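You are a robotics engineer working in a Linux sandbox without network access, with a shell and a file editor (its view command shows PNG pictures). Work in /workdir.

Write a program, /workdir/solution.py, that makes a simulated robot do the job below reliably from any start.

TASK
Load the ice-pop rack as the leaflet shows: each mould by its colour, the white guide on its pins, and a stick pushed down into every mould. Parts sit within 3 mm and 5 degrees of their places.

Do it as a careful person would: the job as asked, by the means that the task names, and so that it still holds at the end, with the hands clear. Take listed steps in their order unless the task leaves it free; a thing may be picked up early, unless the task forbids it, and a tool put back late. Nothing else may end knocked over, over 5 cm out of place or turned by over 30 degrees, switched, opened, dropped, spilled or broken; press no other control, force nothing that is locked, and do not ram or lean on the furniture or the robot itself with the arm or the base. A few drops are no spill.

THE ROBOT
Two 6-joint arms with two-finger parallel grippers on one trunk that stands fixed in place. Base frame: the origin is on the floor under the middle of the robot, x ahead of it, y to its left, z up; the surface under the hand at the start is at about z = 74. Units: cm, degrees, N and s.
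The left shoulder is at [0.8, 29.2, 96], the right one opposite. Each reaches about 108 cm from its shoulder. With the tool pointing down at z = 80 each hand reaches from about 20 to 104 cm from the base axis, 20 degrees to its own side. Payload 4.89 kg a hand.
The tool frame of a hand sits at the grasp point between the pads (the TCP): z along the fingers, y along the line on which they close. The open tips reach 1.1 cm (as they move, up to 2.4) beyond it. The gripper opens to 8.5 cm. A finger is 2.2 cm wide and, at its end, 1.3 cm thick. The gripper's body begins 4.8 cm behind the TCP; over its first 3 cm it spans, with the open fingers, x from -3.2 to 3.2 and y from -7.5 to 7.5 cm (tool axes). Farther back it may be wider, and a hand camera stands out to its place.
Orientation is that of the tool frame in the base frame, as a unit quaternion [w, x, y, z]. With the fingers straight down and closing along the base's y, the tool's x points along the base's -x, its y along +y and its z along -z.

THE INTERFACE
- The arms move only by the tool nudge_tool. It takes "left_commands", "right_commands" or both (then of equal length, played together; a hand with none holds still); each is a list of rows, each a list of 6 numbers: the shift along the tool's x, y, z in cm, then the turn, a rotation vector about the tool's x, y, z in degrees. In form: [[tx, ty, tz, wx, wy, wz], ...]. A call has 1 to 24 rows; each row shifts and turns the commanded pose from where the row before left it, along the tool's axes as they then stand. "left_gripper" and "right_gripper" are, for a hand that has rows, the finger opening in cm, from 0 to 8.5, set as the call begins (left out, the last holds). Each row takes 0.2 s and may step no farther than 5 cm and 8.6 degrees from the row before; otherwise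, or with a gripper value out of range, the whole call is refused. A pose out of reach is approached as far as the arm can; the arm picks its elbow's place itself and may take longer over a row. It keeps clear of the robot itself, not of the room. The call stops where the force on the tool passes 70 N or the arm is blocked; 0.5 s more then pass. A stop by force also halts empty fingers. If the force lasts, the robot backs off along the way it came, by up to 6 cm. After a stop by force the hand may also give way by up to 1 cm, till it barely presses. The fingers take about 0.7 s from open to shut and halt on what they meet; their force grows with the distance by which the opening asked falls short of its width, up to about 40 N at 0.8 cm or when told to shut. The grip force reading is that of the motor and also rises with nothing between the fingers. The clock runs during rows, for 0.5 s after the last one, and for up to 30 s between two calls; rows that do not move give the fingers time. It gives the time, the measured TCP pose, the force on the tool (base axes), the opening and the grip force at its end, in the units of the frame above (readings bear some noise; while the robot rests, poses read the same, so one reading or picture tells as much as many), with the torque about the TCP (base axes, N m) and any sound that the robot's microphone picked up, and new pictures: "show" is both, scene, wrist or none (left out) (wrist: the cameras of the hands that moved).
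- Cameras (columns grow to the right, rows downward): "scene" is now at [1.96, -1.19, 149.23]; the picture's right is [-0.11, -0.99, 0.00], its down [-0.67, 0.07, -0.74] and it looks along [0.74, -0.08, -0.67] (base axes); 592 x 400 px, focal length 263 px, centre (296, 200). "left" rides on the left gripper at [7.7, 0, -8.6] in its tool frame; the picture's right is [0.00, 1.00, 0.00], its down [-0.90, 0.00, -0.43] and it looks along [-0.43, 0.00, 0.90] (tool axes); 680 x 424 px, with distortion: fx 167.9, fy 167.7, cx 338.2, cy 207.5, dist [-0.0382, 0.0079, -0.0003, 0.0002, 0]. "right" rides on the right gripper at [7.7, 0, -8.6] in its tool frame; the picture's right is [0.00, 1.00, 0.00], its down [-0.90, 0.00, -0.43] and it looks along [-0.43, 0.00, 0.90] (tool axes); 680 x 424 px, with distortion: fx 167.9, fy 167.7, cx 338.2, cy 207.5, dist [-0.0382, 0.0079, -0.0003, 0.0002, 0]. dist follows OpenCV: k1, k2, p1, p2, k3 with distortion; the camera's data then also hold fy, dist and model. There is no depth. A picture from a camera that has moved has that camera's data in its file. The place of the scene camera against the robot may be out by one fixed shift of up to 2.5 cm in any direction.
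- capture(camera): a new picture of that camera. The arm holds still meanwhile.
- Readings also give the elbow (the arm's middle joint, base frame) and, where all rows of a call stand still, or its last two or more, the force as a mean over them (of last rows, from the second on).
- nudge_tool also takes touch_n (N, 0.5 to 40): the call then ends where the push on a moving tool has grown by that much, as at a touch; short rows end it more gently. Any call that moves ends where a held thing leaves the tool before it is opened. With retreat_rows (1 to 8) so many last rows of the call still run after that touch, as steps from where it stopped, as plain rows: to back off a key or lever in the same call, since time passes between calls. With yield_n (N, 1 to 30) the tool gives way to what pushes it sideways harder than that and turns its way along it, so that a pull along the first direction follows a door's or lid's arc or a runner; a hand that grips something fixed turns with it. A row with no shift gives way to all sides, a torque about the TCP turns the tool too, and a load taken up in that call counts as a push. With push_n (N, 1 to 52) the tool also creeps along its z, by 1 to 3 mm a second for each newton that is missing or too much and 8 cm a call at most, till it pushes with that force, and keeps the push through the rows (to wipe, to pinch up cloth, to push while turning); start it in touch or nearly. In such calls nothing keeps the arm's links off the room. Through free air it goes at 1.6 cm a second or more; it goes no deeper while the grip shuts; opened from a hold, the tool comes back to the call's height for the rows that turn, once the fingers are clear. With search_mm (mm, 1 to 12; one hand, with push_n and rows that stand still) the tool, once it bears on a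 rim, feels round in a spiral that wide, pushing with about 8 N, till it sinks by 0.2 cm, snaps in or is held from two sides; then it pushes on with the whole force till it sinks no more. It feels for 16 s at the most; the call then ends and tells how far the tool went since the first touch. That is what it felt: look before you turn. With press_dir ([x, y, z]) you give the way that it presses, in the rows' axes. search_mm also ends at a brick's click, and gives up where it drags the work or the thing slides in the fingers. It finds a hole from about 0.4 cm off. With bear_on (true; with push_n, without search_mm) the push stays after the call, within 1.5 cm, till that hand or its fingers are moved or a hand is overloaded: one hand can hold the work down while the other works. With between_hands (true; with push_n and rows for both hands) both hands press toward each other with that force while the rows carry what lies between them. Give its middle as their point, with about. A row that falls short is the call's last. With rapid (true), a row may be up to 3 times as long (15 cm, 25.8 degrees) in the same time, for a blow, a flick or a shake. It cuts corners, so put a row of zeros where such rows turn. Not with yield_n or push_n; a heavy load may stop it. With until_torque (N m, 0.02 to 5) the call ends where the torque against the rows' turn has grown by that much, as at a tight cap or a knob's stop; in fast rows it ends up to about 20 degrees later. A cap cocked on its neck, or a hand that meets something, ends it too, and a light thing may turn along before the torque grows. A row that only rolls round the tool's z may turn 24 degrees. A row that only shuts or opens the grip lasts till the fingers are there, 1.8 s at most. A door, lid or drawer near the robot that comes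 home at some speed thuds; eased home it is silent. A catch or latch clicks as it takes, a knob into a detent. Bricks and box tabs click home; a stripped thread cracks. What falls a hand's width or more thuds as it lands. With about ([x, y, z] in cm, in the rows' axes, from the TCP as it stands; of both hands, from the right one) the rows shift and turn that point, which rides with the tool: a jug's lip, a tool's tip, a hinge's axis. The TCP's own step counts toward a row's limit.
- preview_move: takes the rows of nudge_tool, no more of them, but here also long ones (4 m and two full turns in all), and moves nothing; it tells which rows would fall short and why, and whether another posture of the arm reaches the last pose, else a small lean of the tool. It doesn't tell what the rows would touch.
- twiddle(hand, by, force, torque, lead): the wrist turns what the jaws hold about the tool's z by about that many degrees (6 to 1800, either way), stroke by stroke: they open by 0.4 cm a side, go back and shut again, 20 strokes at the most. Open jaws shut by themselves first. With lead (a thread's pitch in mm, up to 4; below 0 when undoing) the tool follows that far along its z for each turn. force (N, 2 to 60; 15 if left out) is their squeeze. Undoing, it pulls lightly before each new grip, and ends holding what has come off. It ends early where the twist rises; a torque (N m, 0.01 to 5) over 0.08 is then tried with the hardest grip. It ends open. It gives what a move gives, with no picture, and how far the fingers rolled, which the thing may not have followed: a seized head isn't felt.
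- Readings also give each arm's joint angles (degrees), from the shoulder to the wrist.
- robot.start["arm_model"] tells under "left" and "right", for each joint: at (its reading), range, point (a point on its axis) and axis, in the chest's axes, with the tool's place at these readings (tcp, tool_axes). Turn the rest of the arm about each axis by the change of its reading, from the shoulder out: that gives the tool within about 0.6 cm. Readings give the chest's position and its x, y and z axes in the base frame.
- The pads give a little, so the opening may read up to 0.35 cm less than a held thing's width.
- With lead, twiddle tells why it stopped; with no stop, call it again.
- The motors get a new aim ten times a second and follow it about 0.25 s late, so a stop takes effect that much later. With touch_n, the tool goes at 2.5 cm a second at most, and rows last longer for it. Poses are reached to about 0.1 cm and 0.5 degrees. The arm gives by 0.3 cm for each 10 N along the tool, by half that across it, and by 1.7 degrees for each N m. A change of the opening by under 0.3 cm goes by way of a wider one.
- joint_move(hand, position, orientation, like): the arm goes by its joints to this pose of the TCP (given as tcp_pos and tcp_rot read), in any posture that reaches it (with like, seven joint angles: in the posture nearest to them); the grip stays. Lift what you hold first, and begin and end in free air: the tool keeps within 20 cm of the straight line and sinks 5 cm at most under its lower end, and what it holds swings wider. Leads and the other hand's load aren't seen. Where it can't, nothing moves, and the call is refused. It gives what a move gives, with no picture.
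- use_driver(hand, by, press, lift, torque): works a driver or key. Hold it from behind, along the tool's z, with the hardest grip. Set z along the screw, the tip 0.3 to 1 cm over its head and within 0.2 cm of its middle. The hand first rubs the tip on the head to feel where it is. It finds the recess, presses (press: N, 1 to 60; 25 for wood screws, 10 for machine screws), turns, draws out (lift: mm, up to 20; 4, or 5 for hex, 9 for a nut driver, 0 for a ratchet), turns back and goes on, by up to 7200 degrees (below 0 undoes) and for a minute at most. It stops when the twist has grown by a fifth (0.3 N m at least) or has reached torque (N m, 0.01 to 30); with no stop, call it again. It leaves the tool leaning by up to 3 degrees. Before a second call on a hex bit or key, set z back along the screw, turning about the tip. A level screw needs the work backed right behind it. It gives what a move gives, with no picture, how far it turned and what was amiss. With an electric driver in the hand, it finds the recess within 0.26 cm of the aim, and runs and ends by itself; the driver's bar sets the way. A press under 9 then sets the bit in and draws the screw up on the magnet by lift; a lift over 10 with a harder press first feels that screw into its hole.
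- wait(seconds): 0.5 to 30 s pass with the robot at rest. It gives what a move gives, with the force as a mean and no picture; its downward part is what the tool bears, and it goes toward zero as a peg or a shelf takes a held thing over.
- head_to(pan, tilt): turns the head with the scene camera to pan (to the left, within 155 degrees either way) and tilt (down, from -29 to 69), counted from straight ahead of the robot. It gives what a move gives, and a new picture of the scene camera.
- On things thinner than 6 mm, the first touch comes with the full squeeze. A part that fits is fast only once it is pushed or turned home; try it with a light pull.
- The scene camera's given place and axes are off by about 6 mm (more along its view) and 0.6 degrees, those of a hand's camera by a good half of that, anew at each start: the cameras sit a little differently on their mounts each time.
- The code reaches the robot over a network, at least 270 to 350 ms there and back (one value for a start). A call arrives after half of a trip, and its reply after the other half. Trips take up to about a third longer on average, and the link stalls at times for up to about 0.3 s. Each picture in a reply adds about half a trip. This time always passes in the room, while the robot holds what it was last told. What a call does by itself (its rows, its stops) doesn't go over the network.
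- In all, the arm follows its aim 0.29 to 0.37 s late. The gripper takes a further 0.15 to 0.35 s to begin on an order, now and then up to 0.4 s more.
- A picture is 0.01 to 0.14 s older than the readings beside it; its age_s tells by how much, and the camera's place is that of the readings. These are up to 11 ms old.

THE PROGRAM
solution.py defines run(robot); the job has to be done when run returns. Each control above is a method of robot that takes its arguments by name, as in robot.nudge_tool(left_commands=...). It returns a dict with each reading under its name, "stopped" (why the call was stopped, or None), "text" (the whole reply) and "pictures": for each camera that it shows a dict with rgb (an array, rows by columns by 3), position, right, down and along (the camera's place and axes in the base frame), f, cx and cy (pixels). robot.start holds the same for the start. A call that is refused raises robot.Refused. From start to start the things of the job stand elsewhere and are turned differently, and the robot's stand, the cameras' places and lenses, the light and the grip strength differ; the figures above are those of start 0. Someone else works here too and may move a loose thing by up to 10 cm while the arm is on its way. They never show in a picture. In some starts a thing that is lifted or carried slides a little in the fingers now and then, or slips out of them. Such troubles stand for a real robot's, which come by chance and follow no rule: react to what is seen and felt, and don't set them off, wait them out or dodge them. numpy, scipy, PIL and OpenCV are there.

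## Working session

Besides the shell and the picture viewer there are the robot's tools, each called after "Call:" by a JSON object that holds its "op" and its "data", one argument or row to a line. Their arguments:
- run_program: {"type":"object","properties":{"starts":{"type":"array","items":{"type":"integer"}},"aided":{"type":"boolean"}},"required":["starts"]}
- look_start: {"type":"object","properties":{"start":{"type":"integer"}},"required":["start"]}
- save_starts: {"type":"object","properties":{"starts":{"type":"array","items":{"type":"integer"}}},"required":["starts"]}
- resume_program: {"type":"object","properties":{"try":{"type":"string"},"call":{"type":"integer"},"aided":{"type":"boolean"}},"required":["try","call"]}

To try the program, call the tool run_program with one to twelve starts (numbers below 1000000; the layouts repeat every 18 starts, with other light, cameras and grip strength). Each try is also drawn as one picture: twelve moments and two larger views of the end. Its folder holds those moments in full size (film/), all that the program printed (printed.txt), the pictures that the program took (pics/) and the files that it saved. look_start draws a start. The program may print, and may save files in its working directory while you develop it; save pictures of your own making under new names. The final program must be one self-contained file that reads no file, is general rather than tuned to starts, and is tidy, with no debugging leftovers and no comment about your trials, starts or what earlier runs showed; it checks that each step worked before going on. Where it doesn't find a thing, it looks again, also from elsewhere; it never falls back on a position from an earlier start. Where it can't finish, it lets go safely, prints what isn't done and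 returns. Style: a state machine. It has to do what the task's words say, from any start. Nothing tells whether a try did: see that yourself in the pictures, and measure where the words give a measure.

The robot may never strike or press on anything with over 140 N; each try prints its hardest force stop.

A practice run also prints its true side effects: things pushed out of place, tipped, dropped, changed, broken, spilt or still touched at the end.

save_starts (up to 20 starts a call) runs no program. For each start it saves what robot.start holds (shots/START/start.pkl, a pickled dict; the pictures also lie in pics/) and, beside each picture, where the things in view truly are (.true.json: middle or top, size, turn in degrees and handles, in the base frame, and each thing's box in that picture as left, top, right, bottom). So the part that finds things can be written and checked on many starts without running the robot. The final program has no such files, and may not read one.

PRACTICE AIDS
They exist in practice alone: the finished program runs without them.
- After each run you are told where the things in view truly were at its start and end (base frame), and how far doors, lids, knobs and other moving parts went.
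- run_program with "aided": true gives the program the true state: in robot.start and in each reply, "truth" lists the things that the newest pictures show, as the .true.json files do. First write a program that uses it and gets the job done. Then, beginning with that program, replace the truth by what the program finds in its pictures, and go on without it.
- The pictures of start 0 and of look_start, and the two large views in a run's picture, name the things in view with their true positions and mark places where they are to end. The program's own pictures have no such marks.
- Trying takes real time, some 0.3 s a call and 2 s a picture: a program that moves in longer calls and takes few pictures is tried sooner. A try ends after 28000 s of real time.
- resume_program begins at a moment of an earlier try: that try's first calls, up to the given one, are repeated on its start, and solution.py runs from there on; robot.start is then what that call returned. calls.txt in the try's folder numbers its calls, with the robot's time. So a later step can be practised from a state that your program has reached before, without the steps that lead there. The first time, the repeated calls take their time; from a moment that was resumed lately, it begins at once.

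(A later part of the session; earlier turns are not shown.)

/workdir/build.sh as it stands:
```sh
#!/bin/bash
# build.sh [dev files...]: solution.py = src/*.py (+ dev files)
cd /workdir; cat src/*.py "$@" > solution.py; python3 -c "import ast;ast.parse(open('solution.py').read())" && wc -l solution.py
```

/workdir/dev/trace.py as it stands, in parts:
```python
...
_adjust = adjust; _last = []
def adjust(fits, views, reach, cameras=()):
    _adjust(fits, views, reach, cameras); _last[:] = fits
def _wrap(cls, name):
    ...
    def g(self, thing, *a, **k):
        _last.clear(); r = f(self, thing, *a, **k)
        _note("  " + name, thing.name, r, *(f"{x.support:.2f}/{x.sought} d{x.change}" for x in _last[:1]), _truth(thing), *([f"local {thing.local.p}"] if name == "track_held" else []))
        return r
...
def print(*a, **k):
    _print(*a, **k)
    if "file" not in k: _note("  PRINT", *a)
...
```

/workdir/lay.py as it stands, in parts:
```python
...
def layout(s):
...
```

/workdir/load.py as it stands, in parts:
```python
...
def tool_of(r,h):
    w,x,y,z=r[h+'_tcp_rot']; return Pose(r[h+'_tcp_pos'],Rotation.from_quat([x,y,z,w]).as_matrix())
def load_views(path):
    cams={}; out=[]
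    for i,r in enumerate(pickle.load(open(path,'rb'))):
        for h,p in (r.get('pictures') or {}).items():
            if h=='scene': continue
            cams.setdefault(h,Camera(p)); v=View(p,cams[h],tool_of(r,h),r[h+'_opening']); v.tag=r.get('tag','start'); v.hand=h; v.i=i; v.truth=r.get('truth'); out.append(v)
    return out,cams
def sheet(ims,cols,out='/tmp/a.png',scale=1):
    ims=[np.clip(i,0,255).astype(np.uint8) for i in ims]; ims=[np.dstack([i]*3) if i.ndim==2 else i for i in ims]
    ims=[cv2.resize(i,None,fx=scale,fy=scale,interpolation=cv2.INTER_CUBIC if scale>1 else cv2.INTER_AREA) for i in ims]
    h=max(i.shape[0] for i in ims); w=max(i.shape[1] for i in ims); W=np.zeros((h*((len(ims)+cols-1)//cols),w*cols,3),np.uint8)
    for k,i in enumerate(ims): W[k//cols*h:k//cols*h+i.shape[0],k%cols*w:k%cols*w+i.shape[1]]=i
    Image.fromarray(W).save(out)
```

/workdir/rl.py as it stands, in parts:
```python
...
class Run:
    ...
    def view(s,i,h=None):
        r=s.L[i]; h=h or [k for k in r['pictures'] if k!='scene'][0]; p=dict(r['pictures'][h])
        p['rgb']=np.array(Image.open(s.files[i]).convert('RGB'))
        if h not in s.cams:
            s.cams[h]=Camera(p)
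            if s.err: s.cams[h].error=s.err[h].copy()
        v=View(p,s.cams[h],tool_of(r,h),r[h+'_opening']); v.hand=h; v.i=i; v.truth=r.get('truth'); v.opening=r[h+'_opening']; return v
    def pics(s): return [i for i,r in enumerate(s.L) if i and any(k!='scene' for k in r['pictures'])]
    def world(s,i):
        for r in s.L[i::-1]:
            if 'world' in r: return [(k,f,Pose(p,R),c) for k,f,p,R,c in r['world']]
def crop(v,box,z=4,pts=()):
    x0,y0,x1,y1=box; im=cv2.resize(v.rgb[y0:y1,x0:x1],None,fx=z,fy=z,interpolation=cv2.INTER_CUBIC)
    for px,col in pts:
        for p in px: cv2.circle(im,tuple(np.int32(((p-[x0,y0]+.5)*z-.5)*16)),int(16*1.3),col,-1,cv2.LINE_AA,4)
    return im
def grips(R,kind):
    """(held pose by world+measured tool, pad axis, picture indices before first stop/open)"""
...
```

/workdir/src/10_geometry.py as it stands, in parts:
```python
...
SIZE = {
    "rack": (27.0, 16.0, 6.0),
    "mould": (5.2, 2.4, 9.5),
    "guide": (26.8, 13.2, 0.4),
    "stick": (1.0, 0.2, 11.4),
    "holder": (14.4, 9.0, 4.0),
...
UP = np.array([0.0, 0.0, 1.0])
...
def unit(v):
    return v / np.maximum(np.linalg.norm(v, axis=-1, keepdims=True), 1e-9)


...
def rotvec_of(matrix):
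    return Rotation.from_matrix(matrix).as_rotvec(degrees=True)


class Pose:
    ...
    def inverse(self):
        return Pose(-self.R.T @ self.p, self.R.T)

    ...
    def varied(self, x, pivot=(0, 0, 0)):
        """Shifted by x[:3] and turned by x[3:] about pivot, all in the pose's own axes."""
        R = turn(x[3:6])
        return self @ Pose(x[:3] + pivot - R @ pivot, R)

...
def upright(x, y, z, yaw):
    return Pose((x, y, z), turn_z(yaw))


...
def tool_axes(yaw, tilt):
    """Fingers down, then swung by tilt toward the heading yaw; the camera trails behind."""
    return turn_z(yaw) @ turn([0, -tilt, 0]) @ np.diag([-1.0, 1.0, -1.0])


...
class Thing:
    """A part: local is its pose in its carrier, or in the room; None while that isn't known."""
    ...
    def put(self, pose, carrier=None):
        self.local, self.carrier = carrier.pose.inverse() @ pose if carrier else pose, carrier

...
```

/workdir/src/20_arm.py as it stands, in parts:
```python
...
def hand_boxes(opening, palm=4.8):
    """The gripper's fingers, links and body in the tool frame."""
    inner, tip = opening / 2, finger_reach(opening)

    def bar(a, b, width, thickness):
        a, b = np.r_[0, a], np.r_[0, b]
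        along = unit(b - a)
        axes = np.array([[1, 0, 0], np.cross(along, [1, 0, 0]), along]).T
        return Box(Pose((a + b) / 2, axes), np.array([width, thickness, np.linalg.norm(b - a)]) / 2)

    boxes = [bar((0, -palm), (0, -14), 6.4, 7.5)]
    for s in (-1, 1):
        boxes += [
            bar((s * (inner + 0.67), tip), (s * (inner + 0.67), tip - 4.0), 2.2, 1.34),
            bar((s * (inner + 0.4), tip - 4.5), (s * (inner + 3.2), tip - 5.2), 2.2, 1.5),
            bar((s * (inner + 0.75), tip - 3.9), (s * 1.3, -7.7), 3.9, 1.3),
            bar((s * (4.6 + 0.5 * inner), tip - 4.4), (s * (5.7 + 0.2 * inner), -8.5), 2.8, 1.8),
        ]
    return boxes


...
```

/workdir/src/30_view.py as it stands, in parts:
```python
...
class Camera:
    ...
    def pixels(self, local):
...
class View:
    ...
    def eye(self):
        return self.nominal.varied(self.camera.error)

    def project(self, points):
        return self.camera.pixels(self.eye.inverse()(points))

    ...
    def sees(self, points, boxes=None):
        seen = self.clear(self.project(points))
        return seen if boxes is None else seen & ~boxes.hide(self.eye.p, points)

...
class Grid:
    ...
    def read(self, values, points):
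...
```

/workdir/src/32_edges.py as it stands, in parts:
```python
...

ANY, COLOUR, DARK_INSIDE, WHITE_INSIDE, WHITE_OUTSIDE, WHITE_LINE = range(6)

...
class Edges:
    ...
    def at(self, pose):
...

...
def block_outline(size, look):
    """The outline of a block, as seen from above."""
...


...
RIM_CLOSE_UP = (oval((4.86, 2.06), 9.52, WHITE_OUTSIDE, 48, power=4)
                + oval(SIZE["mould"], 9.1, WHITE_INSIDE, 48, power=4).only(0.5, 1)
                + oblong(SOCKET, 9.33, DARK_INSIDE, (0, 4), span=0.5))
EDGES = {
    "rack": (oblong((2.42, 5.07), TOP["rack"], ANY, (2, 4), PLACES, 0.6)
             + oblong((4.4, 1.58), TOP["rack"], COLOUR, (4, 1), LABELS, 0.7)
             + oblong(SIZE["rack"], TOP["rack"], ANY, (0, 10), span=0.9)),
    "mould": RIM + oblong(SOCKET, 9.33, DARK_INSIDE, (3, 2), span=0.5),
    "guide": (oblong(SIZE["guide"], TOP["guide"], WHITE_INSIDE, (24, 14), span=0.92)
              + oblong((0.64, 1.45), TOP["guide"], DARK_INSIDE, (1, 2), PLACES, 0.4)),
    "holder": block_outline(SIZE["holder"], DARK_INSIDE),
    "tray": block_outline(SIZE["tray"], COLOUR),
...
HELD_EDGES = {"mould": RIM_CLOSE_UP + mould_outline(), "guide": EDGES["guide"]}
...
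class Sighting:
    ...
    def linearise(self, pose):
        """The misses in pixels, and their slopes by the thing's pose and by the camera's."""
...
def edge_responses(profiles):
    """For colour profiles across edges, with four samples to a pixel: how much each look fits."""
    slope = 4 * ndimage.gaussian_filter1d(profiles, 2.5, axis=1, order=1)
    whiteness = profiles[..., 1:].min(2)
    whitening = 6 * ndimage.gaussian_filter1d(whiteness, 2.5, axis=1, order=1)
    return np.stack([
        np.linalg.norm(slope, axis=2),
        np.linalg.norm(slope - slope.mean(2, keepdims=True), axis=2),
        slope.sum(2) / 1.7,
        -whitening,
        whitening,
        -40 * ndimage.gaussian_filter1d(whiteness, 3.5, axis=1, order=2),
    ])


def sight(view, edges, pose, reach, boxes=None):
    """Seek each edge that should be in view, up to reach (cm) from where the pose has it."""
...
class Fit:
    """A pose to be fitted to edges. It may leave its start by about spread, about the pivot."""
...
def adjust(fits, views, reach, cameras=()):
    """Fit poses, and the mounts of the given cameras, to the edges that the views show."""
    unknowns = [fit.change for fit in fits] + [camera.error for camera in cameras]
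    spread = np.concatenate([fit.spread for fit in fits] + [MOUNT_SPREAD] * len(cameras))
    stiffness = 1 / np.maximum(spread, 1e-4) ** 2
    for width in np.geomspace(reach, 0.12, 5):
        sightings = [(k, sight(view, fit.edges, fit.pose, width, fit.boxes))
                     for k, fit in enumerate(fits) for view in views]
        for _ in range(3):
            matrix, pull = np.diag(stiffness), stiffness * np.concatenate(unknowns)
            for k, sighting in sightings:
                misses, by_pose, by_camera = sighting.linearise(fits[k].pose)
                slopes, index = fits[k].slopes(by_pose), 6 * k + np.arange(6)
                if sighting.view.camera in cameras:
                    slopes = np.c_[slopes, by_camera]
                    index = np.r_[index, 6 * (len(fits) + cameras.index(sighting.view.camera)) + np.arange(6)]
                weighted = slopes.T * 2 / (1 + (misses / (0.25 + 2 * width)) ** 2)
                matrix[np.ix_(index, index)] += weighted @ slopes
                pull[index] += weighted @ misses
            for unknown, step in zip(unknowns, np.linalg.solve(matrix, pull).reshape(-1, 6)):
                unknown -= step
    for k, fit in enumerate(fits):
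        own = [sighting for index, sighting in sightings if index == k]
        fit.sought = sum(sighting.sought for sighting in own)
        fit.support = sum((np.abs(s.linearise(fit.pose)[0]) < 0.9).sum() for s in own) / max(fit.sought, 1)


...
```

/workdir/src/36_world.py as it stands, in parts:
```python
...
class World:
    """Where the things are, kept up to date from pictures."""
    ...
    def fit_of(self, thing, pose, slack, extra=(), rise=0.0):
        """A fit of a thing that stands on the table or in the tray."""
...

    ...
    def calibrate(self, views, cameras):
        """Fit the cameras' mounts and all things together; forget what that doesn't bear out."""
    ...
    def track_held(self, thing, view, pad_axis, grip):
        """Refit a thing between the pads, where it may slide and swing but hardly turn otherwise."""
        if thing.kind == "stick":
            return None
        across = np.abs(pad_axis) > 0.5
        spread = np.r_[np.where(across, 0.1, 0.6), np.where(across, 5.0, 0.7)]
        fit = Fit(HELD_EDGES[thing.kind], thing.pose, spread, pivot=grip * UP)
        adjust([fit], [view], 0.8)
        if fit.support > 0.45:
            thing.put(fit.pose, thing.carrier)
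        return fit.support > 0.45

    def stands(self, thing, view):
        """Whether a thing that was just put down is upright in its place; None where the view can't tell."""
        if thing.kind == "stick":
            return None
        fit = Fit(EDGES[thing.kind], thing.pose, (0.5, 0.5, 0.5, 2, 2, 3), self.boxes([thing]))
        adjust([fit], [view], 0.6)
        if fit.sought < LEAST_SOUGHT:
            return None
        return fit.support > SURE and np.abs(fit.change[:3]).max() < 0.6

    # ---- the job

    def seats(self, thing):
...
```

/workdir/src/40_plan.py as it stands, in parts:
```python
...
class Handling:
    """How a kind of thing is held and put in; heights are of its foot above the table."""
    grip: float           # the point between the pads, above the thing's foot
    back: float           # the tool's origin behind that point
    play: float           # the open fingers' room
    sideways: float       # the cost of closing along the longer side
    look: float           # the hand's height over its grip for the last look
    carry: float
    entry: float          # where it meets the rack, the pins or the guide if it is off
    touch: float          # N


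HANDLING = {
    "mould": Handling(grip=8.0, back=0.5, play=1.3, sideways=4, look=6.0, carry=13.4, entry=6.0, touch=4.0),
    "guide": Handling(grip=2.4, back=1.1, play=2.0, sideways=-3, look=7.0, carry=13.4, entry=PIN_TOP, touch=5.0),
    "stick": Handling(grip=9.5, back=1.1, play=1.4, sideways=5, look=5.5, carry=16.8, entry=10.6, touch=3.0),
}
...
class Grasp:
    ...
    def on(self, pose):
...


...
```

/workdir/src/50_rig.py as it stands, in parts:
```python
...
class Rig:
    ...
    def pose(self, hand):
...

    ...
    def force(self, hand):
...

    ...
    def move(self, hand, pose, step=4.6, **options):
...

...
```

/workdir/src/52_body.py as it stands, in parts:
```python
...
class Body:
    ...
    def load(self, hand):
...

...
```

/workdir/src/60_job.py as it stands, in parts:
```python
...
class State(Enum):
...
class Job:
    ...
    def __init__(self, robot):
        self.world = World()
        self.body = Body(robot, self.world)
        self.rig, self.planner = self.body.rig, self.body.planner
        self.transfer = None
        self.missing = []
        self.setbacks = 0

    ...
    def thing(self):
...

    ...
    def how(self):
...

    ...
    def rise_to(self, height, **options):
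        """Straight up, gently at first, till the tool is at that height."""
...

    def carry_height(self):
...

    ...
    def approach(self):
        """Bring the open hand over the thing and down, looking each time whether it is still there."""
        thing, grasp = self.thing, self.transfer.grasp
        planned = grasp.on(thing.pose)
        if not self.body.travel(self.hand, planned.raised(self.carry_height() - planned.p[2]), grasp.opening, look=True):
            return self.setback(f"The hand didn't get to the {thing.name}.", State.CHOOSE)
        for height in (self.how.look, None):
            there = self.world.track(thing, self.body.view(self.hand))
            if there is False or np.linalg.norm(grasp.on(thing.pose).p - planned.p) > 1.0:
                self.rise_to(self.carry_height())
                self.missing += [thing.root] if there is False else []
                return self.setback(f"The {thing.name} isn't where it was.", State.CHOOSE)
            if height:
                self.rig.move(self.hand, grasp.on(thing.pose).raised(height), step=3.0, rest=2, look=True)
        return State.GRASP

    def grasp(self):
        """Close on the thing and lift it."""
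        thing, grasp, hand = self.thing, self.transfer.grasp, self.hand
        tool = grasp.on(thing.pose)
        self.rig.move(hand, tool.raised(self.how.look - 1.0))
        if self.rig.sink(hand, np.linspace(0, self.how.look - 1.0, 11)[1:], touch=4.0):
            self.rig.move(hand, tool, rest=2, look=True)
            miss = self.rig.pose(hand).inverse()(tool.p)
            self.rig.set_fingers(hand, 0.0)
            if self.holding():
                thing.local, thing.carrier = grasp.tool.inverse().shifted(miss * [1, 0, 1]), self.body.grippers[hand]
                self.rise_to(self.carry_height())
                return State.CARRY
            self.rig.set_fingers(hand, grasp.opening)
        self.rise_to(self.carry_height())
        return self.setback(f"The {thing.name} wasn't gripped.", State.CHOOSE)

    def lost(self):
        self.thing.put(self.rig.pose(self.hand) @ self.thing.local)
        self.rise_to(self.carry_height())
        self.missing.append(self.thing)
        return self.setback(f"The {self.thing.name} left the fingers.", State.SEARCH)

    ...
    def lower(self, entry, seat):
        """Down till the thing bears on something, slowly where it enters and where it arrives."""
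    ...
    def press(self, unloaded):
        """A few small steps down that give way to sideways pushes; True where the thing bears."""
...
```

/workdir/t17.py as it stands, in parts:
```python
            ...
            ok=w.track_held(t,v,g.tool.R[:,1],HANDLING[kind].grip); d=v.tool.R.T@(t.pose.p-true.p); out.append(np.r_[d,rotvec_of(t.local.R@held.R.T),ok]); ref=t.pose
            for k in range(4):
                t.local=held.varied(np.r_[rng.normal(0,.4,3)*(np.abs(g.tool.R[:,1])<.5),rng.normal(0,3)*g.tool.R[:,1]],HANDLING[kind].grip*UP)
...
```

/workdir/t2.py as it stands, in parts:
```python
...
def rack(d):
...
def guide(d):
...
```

View /tmp/a.png

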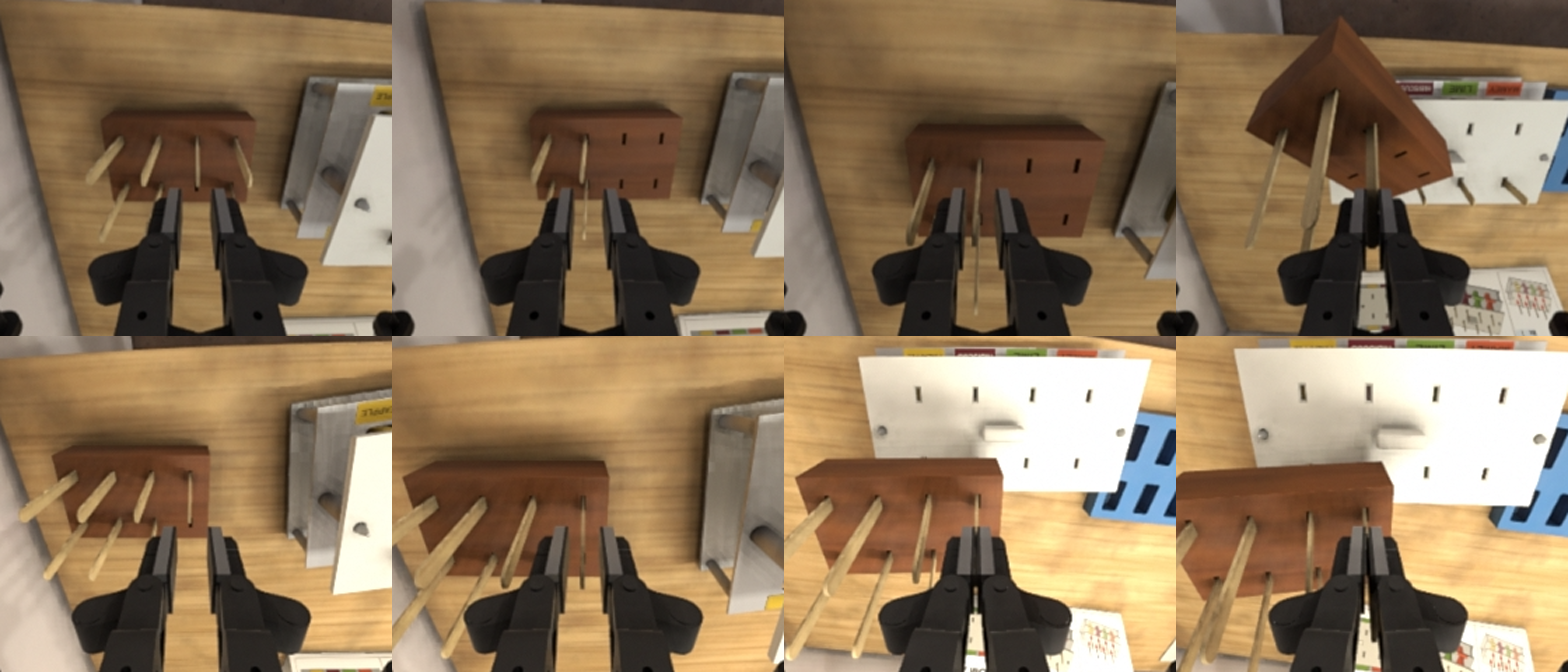

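```bash
cd /workdir; python3 - <<'EOF'
exec(open('rl.py').read())
for run in ('008_start0','008_start1'):
    R=Run(run)
    for i,r in enumerate(R.L):
        if r['call'][1].get('right_gripper')==0.0 and r['right_opening']<.5:
            b=R.L[i-1]; t=min([t for t in b['truth'] if t['name']=='ice-pop stick'],key=lambda t:np.linalg.norm(np.array(t['centre'][:2])-b['right_tcp_pos'][:2]))
            print(run,i,'off',np.array(b['right_tcp_pos'])-t['centre'],t['tilt'],'lean',rotvec_of(tool_of(b,'right').R@tool_axes(tool_of(b,'right').yaw,0).T)[:2],'F',np.array(r['right_mean force']),'T',np.array(r['right_wrist_torque']),'up',np.array(R.L[i+1]['right_contact_force']))
L=pickle.load(open('runs/005_start7/log.pkl','rb'))
for i in (50,62,74): print(np.array(L[i]['right_mean force']),np.array(L[i]['right_wrist_torque']))
R=Run('008_start0'); v=R.view(297); sheet([crop(v,(250,130,420,310),5),crop(R.view(225),(250,130,420,310),5)],2)
EOF
```

```text
008_start0 213 off [ 0.12 -0.02  5.01] 1 lean [-0.46  0.22] F [-0.41  2.65  6.6 ] T [ 0.04  0.04 -0.03] up [ 0.3 -0.3 -1.1]
008_start0 239 off [ 0.05 -0.13  5.04] 0 lean [-0.22 -0.35] F [-0.51  1.63  7.43] T [0.12 0.09 0.02] up [0. 1. 0.]
008_start0 259 off [-0.1   0.06  4.89] 2 lean [-0.12  0.34] F [0.08 0.17 0.02] T [ 0.   -0.02  0.01] up [-0.4 -0.3 -0.6]
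008_start0 281 off [0.05 0.2  4.95] 2 lean [-0.01  0.23] F [-0.02  0.27  0.07] T [-0.02  0.    0.  ] up [-0.3  0.9  0.1]
008_start0 298 off [0.04 0.13 4.87] 2 lean [ 0.   -0.11] F [-0.05  0.94  1.85] T [ 0.64 -0.02 -0.04] up [ 0.2  0.4 -4.5]
008_start1 178 off [0.1  0.26 5.05] 1 lean [-0.35 -0.11] F [-0.16 -2.6   5.7 ] T [-0.19  0.    0.  ] up [ 0.   0.1 -0.4]
008_start1 203 off [0.01 0.03 4.93] 0 lean [0.24 0.34] F [-0.48  0.99  3.47] T [ 0.52 -0.02 -0.06] up [ 0.2 -0.6 -4. ]
[-0.01 -0.17  0.14] [-0.01  0.02 -0.04]
[-0.09 -0.67 -0.03] [-0.08  0.03 -0.02]
[-0.15  0.03  0.05] [ 0.03 -0.03  0.02]
```

View /tmp/a.png

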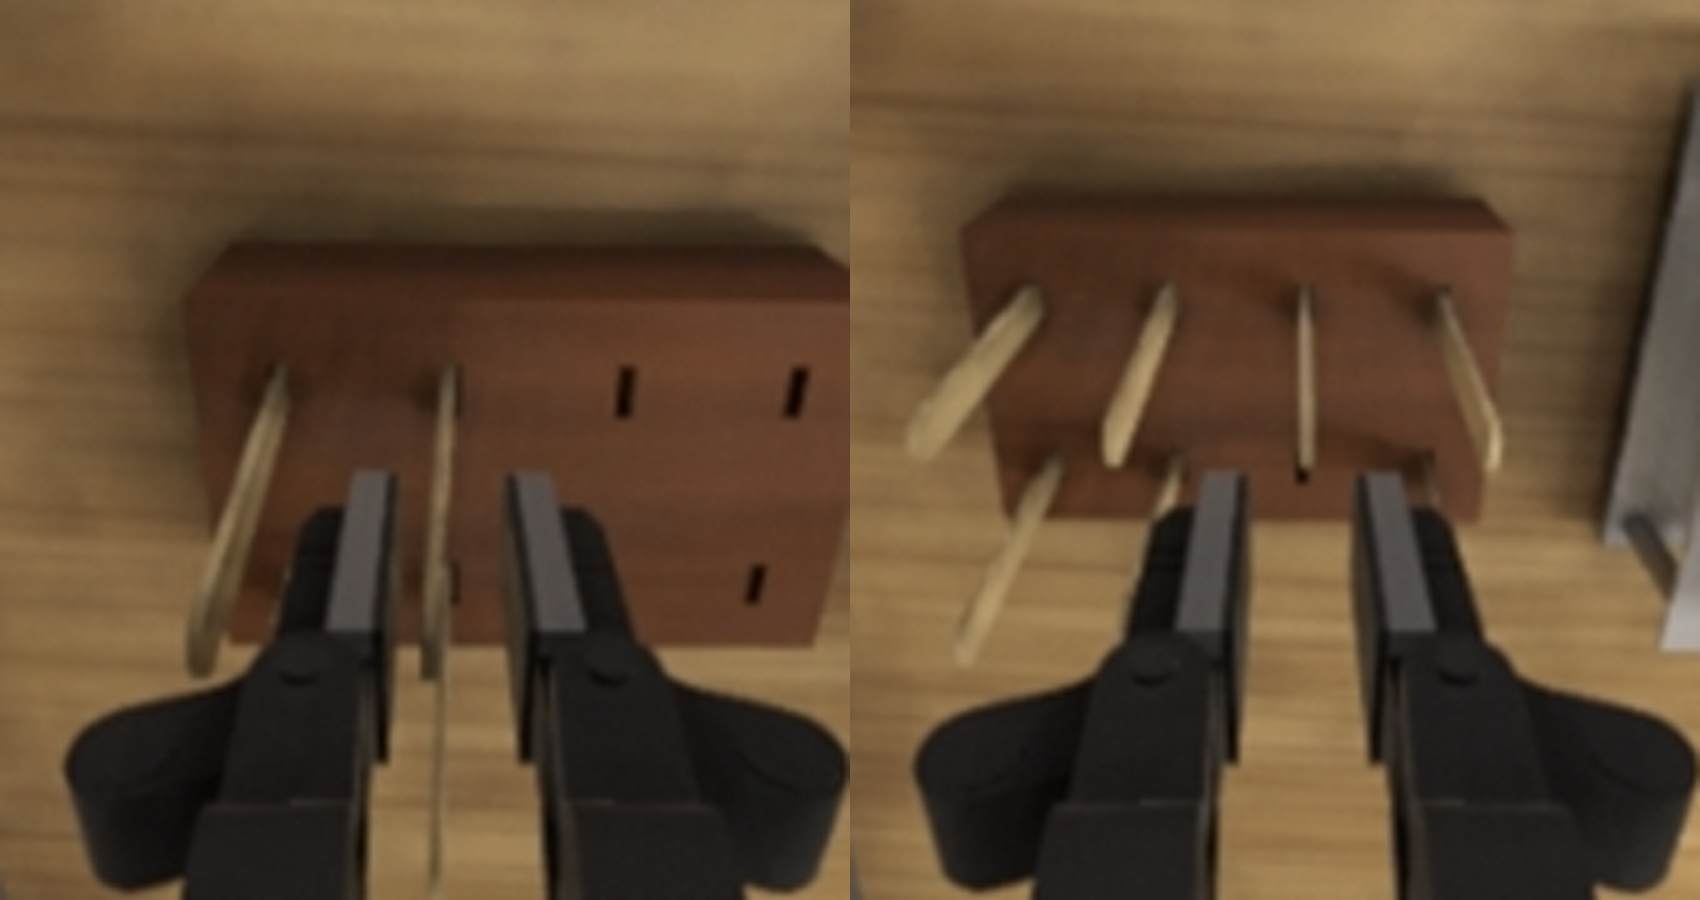

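```bash
cd /workdir; cat >> rl.py <<'EOF'
def mkworld(R,i):
    w=World(); W=R.world(i); sticks=[]
    for k,f,p,c in W:
        if k in('rack','guide','holder','tray') and c is None: getattr(w,k).put(p)
    it=iter(w.sticks)
    for k,f,p,c in W:
        car={None:None,'rack':w.rack,'holder':w.holder,'gripper':None}[c]
        if k=='mould': m=Thing('mould',flavour=f); m.put(p,car); w.moulds.append(m)
        if k=='stick': next(it).put(p,car)
        if k=='guide': w.guide.put(p,car)
    return w
def show_fit(v,fit,box,z=4,reach=.15):
    s=sight(v,fit.edges,fit.pose,reach,fit.boxes); P=fit.edges.at(fit.pose).points; f=(unit((fit.pose.inverse()(v.eye.p)-fit.edges.points)*[1,1,0])*fit.edges.outward).sum(1)
    k=v.sees(P,fit.boxes)&(f>=fit.edges.facing[:,0])&(f<=fit.edges.facing[:,1]); good=np.abs(s.linearise(fit.pose)[0])<.9
    return crop(v,box,z,[(v.project(P[k]),(255,0,0)),(s.pixels[good],(0,255,255))])
EOF
python3 - <<'EOF'
exec(open('rl.py').read())
ims=[]
for run,i in (('008_start0',208),('008_start0',294),('008_start1',173),('008_start1',174)):
    R=Run(run); w=mkworld(R,i+1); v=R.view(i); f=w.fit_of(w.holder,w.holder.pose,.5); adjust([f],[v],.6); print(f.support)
    ims.append(show_fit(v,f,(220,120,420,250),4))
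sheet(ims,2)
EOF
```

```text
0.6060606060606061
0.6428571428571429
0.640625
0.6507936507936508
```

View /tmp/a.png

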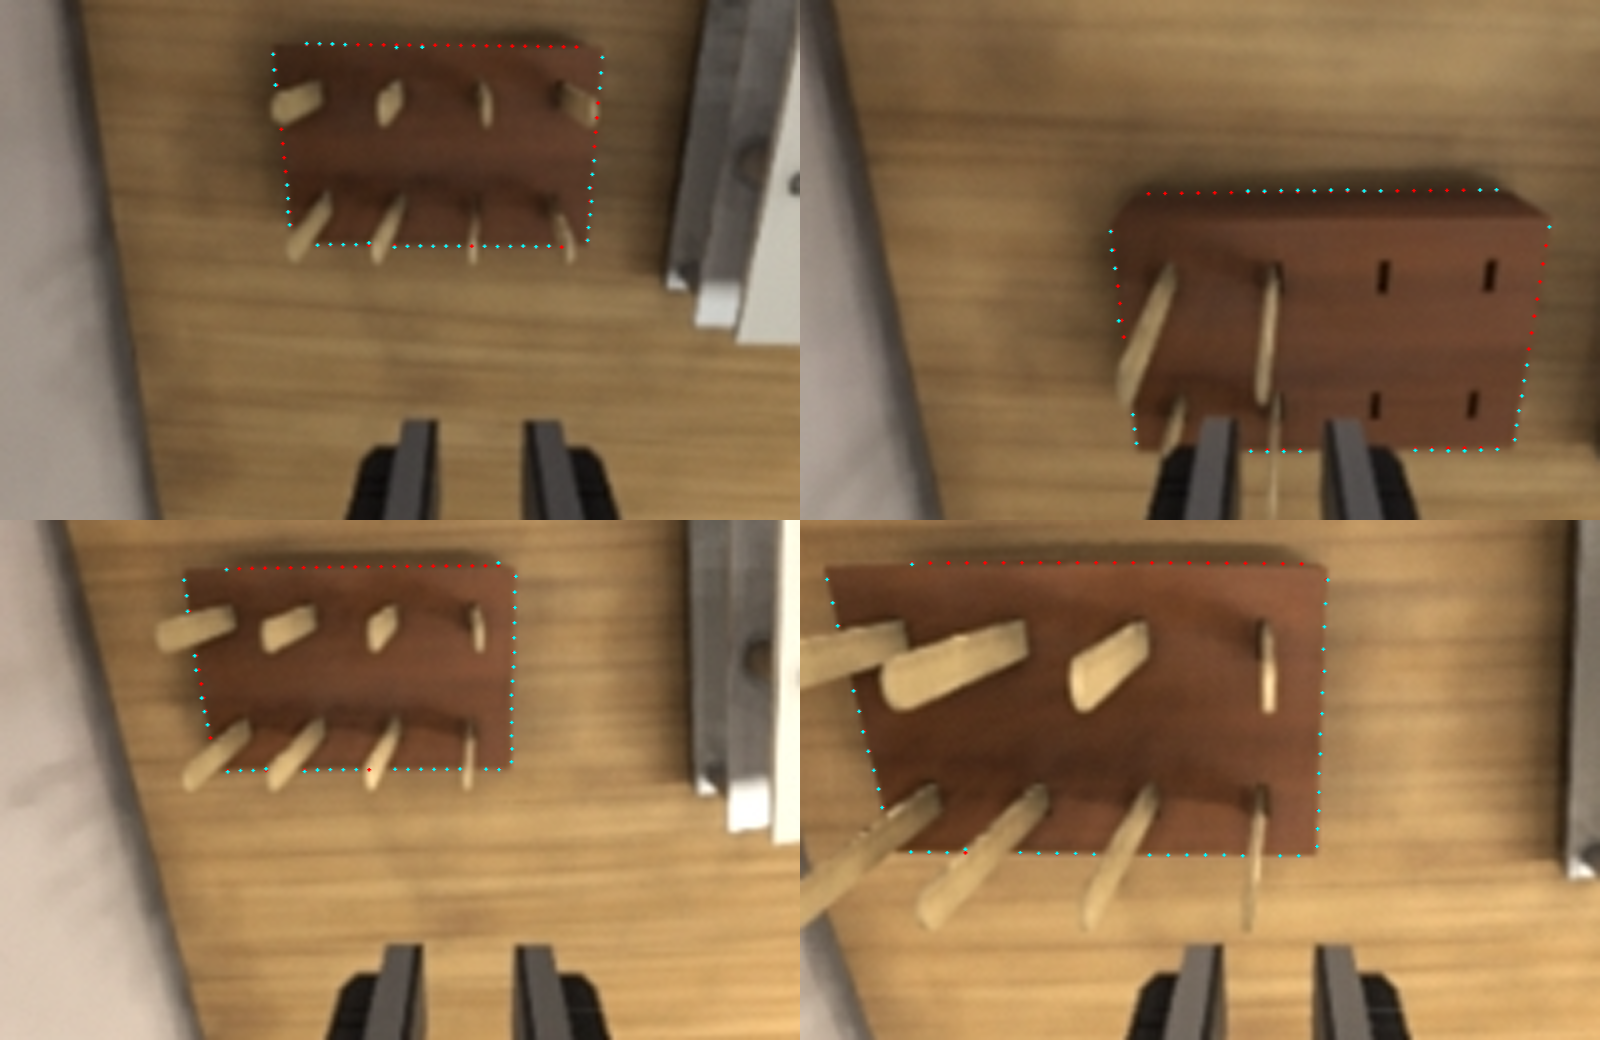

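```bash
cd /workdir; python3 - <<'EOF'
s=open('src/32_edges.py').read()
s=s.replace("ANY, COLOUR, DARK_INSIDE, WHITE_INSIDE, WHITE_OUTSIDE, WHITE_LINE = range(6)","ANY, COLOUR, DARK_INSIDE, BROWN_INSIDE, WHITE_INSIDE, WHITE_OUTSIDE, WHITE_LINE = range(7)")
s=s.replace("        slope.sum(2) / 1.7,\n","        slope.sum(2) / 1.7,\n        (slope / (profiles + 20)) @ (-130, 150, 0),\n")
s=s.replace('block_outline(SIZE["holder"], DARK_INSIDE)','block_outline(SIZE["holder"], BROWN_INSIDE)')
open('src/32_edges.py','w').write(s)
s=open('src/20_arm.py').read()
s=s.replace("            bar((s * (inner + 0.4), tip - 4.5), (s * (inner + 3.2), tip - 5.2), 2.2, 1.5),\n","            bar((s * (inner + 0.4), tip - 4.5), (s * (inner + 3.2), tip - 5.2), 2.2, 1.5),\n            bar((s * (inner + 0.9), tip - 1.7), (s * (inner + 3.0), tip - 4.1), 2.2, 1.3),\n")
open('src/20_arm.py','w').write(s)
s=open('src/40_plan.py').read()
s=s.replace("grip=9.5, back=1.1, play=1.4","grip=10.3, back=1.5, play=1.3")
s=s.replace("    touch: float          # N\n","    touch: float          # N\n    weight: float         # N\n").replace("touch=4.0)","touch=4.0, weight=1.0)").replace("touch=5.0)","touch=5.0, weight=2.0)").replace("touch=3.0)","touch=3.0, weight=0.0)")
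open('src/40_plan.py','w').write(s)
s=open('src/36_world.py').read()
a=s.index("        across = np.abs(pad_axis)"); b=s.index("    def stands")
s=s[:a]+'''        across = np.abs(pad_axis) > 0.5
        spread = np.r_[np.where(across, 0.1, 0.5), np.where(across, 4.0, 0.7)]
        along = np.cross(across, UP)

        def fitted(slide, drop, swing):
            start = thing.pose.varied(np.r_[slide * along - drop * UP, swing * across], grip * UP)
            fit = Fit(HELD_EDGES[thing.kind], start, spread, pivot=grip * UP)
            adjust([fit], [view], 0.3, rounds=3)
            return fit

        fit = fitted(0, 0, 0)
        if fit.support < 0.75:
            slips = itertools.product(np.linspace(-0.8, 0.8, 5), np.linspace(-0.4, 1.2, 5), np.linspace(-8, 8, 5))
            other = max((fitted(*slip) for slip in slips), key=lambda fit: fit.support * fit.sought ** 0.3)
            fit = other if other.support > fit.support + 0.08 else fit
        if fit.support > 0.5:
            thing.put(fit.pose, thing.carrier)
        return fit.support > 0.5

'''+s[b:]
open('src/36_world.py','w').write(s)
s=open('src/32_edges.py').read()
s=s.replace("def adjust(fits, views, reach, cameras=()):","def adjust(fits, views, reach, cameras=(), rounds=5):").replace("np.geomspace(reach, 0.12, 5)","np.geomspace(reach, 0.12, rounds)")
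open('src/32_edges.py','w').write(s)
s=open('dev/trace.py').read()
s=s.replace("def adjust(fits, views, reach, cameras=()):\n    _adjust(fits, views, reach, cameras); _last[:] = fits","def adjust(fits, *a, **k):\n    _adjust(fits, *a, **k); _last.extend(fits)")
s=s.replace("for x in _last[:1])","for x in _last[:1] + sorted(_last[1:], key=lambda x: -x.support)[:1])")
open('dev/trace.py','w').write(s)
s=open('src/60_job.py').read()
s=s.replace('''                self.rise_to(self.carry_height())
                return State.CARRY
            self.rig.set''','''                if self.lift(tool.p[2] + 1.2) and self.lift(self.carry_height()):
                    return State.CARRY
                self.rig.move(hand, tool, step=1.0, touch=4.0)
                thing.local, thing.carrier = self.origin
            self.rig.set''')
s=s.replace("        tool = grasp.on(thing.pose)\n","        tool, self.origin = grasp.on(thing.pose), (thing.local, thing.carrier)\n")
s=s.replace('''    def lost(self):''','''    def lift(self, height):
        """Lift the thing; False where something else comes along with it."""
        self.rise_to(height, rest=5)
        return -self.rig.force(self.hand)[2] < self.how.weight + 1.2

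    def lost(self):''')
s=s.replace("        self.transfer = None\n","        self.transfer = self.origin = None\n")
open('src/60_job.py','w').write(s)
EOF
cat > t18.py <<'EOF'
exec(open('rl.py').read())
for s in range(9):
    av,cams=load_views(f'runs/006_start{s}/log.pkl'); vs=[v for v in av if v.tag!='start']; rack,guide,holder,moulds,sticks=layout(s)
    w=World(); w.rack.put(rack.pose); w.guide.put(guide.pose); w.holder.put(holder.pose); w.moulds=moulds; w.calibrate(vs,list(cams.values())); o=[]
    for v in vs:
        f=w.fit_of(w.holder,holder.pose,.5); adjust([f],[v],.6)
        if f.sought>30: o.append(f'{f.support:.2f}:{np.linalg.norm(f.pose.p-holder.pose.p):.2f}')
    print(s,*o)
EOF
python3 t18.py; python3 t17.py mould 008_start0 008_start1 008_start7; python3 - <<'EOF'
exec(open('rl.py').read())
for run in ('008_start0','008_start1'):
    R=Run(run); print([round(R.L[js[0]][('left' if 'left' in R.L[js[0]]['pictures'] else 'right')+'_mean force'][2],1) for k in ('mould','guide') for _,g,js,f in grips(R,k)])
EOF
```

```text
0 0.89:0.35 0.94:0.30 0.89:0.31 0.86:0.31
1 0.98:0.17 1.00:0.12 0.97:0.14 0.98:0.07
2 1.00:0.10 0.97:0.10 0.97:0.08
3 0.95:0.37 0.90:0.12 0.94:0.33 0.89:0.19 0.82:0.26
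4 0.91:0.42 0.94:0.39 0.95:0.45 0.93:0.29 0.94:0.38 0.90:0.43 0.94:0.33
5 0.98:0.27 0.92:0.41 0.86:0.22 0.85:0.29 0.93:0.30 0.93:0.21
6 0.87:0.26 1.00:0.29 0.95:0.29 0.91:0.19 0.90:0.25 0.79:0.26 1.00:0.18
7 0.85:0.31 1.00:0.29 0.94:0.29 0.98:0.21 0.98:0.28 0.95:0.29 0.94:0.24
8 0.94:0.24 1.00:0.23 0.96:0.22 0.88:0.20 0.83:0.15
Still running in the background as job /tmp/bash_jobs.1000/c2f9ffeff733 (pid 2959).
```

```bash
cd /workdir; cat /tmp/bash_jobs.1000/c2f9ffeff733/stdout | tail -3; kill -- -$(cat /tmp/bash_jobs.1000/c2f9ffeff733/pid); cat > t18.py <<'EOF'
exec(open('rl.py').read())
for s in (0,3,4,5,7):
    av,cams=load_views(f'runs/006_start{s}/log.pkl'); vs=[v for v in av if v.tag!='start']; rack,guide,holder,moulds,sticks=layout(s)
    w=World(); w.rack.put(rack.pose); w.guide.put(guide.pose); w.holder.put(holder.pose); w.moulds=moulds; w.calibrate(vs,list(cams.values())); 
    for look in (BROWN_INSIDE,DARK_INSIDE):
      o=[]; EDGES['holder']=block_outline(SIZE['holder'],look)
      for v in vs:
        f=w.fit_of(w.holder,holder.pose,.5); adjust([f],[v],.6)
        if f.sought>30: o.append(f'{(f.pose.p-holder.pose.p)[:2]}')
      print(s,look,*o[:5],'rack',(w.rack.pose.p-rack.pose.p)[:2])
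    EDGES['holder']=block_outline(SIZE['holder'],BROWN_INSIDE)
EOF
time python3 t18.py
```

```text
6 0.87:0.26 1.00:0.29 0.95:0.29 0.91:0.19 0.90:0.25 0.79:0.26 1.00:0.18
7 0.85:0.31 1.00:0.29 0.94:0.29 0.98:0.21 0.98:0.28 0.95:0.29 0.94:0.24
8 0.94:0.24 1.00:0.23 0.96:0.22 0.88:0.20 0.83:0.15
0 3 [ 0.19 -0.3 ] [ 0.08 -0.28] [ 0.13 -0.28] [ 0.1  -0.29] rack [-0.02 -0.11]
0 2 [ 0.08 -0.2 ] [ 0.09 -0.25] [ 0.11 -0.23] [ 0.12 -0.23] rack [-0.02 -0.11]
3 3 [ 0.2  -0.31] [ 0.01 -0.12] [ 0.19 -0.27] [ 0.05 -0.18] [ 0.01 -0.26] rack [0.08 0.06]
3 2 [-0.02 -0.43] [-0.01 -0.16] [-0.04 -0.12] [-0.21 -0.09] rack [0.08 0.06]
4 3 [ 0.1 -0.4] [-0.01 -0.39] [ 0.25 -0.38] [ 0.02 -0.29] [ 0.08 -0.38] rack [ 0.02 -0.06]
4 2 [ 0.1  -0.31] [ 0.11 -0.51] [ 0.01 -0.29] [ 0.03 -0.2 ] [ 0.09 -0.27] rack [ 0.02 -0.06]
5 3 [ 0.05 -0.27] [ 0.28 -0.3 ] [ 0.08 -0.21] [ 0.14 -0.25] [ 0.13 -0.28] rack [0.12 0.01]
5 2 [ 0.06 -0.16] [ 0.11 -0.15] [ 0.09 -0.19] [ 0.1 -0.2] [-0.07 -0.09] rack [0.12 0.01]
7 3 [ 0.17 -0.26] [ 0.06 -0.29] [ 0.15 -0.25] [ 0.02 -0.21] [ 0.1  -0.25] rack [0.07 0.01]
7 2 [ 0.14 -0.25] [ 0.11 -0.18] [ 0.08 -0.19] [ 0.04 -0.2 ] [ 0.08 -0.25] rack [0.07 0.01]
real	0m52.046s
user	0m50.957s
sys	0m0.308s
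```

```bash
cd /workdir; cat > t19.py <<'EOF'
exec(open('rl.py').read())
from scipy.optimize import least_squares
for run,st,last in (('008_start0',0,210),('008_start1',1,175),('008_start7',7,60)):
    R=Run(run); rack,guide,holder,moulds,sticks=layout(st); w=mkworld(R,14); idx=[i for i in R.pics() if i<=14 or last-3<i<last]
    pose=w.holder.pose; size=np.array(SIZE['holder'])
    for it in range(3):
        E=block_outline(size,BROWN_INSIDE); S=[]
        for i in idx:
            v=R.view(i); f=w.fit_of(w.holder,pose,.5); s=sight(v,E,pose,.5,f.boxes)
            if len(s.points)>20: S.append(s)
        def res(x):
            P=upright(x[0],x[1],74,x[2]); return np.concatenate([((s.view.project(P(s.points*x[3:]/size))-s.pixels)*s.normals).sum(1) for s in S])
        r=least_squares(res,np.r_[pose.p[:2],pose.yaw,size],loss='soft_l1',f_scale=.4); pose=upright(*r.x[:2],74,r.x[2]); size=r.x[3:]
    print(run,len(S),r.x,np.median(np.abs(r.fun)),'true',holder.pose.p,holder.pose.yaw)
EOF
time python3 t19.py
```

```text
008_start0 8 [ 78.28 -47.48  93.45  14.28   8.89   4.08] 0.2041400843470841 true [ 78.19 -47.26  74.  ] -87.0
008_start1 7 [ 77.34 -51.32  87.32  14.26   8.89   4.09] 0.20014848019955028 true [ 77.4  -51.32  74.  ] -93.0
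008_start7 9 [ 73.76 -35.62  83.7   14.25   8.92   4.06] 0.20024600870153986 true [ 73.68 -35.43  74.  ] -96.00000000000001
real	0m5.296s
user	0m5.014s
sys	0m0.293s
```

```bash
cd /workdir; sed -i 's/for k in range(4):/for k in range(1):/' t17.py; time python3 t17.py mould 008_start0 008_start7; python3 - <<'EOF'
exec(open('rl.py').read())
for run in ('008_start0','008_start1'):
    R=Run(run); print([round(R.L[js[0]][('left' if 'left' in R.L[js[0]]['pictures'] else 'right')+'_mean force'][2],1) for k in ('mould','guide') for _,g,js,f in grips(R,k)])
EOF
./build.sh dev/trace.py
```

```text
008_start0 20 mean [ 0.02  0.   -0.02 -0.24 -0.07  0.22  1.  ] sd [0.05 0.05 0.07 0.19 0.22 0.24 0.  ] perturbed bad 1 / 20
008_start7 10 mean [ 0.08  0.05 -0.04 -0.1   0.04 -0.    1.  ] sd [0.09 0.03 0.04 0.15 0.39 0.06 0.  ] perturbed bad 1 / 10
[-0.9, -1.0, -0.9, -0.8, -0.8, -0.5, -1.0, -0.9, -1.1, -1.3, -2.0]
[-1.0, -1.1, -0.3, -0.9, -1.1, -0.4, -0.9, -0.6, -2.2]
1598 solution.py
real	2m35.499s
user	2m33.158s
sys	0m0.168s
```

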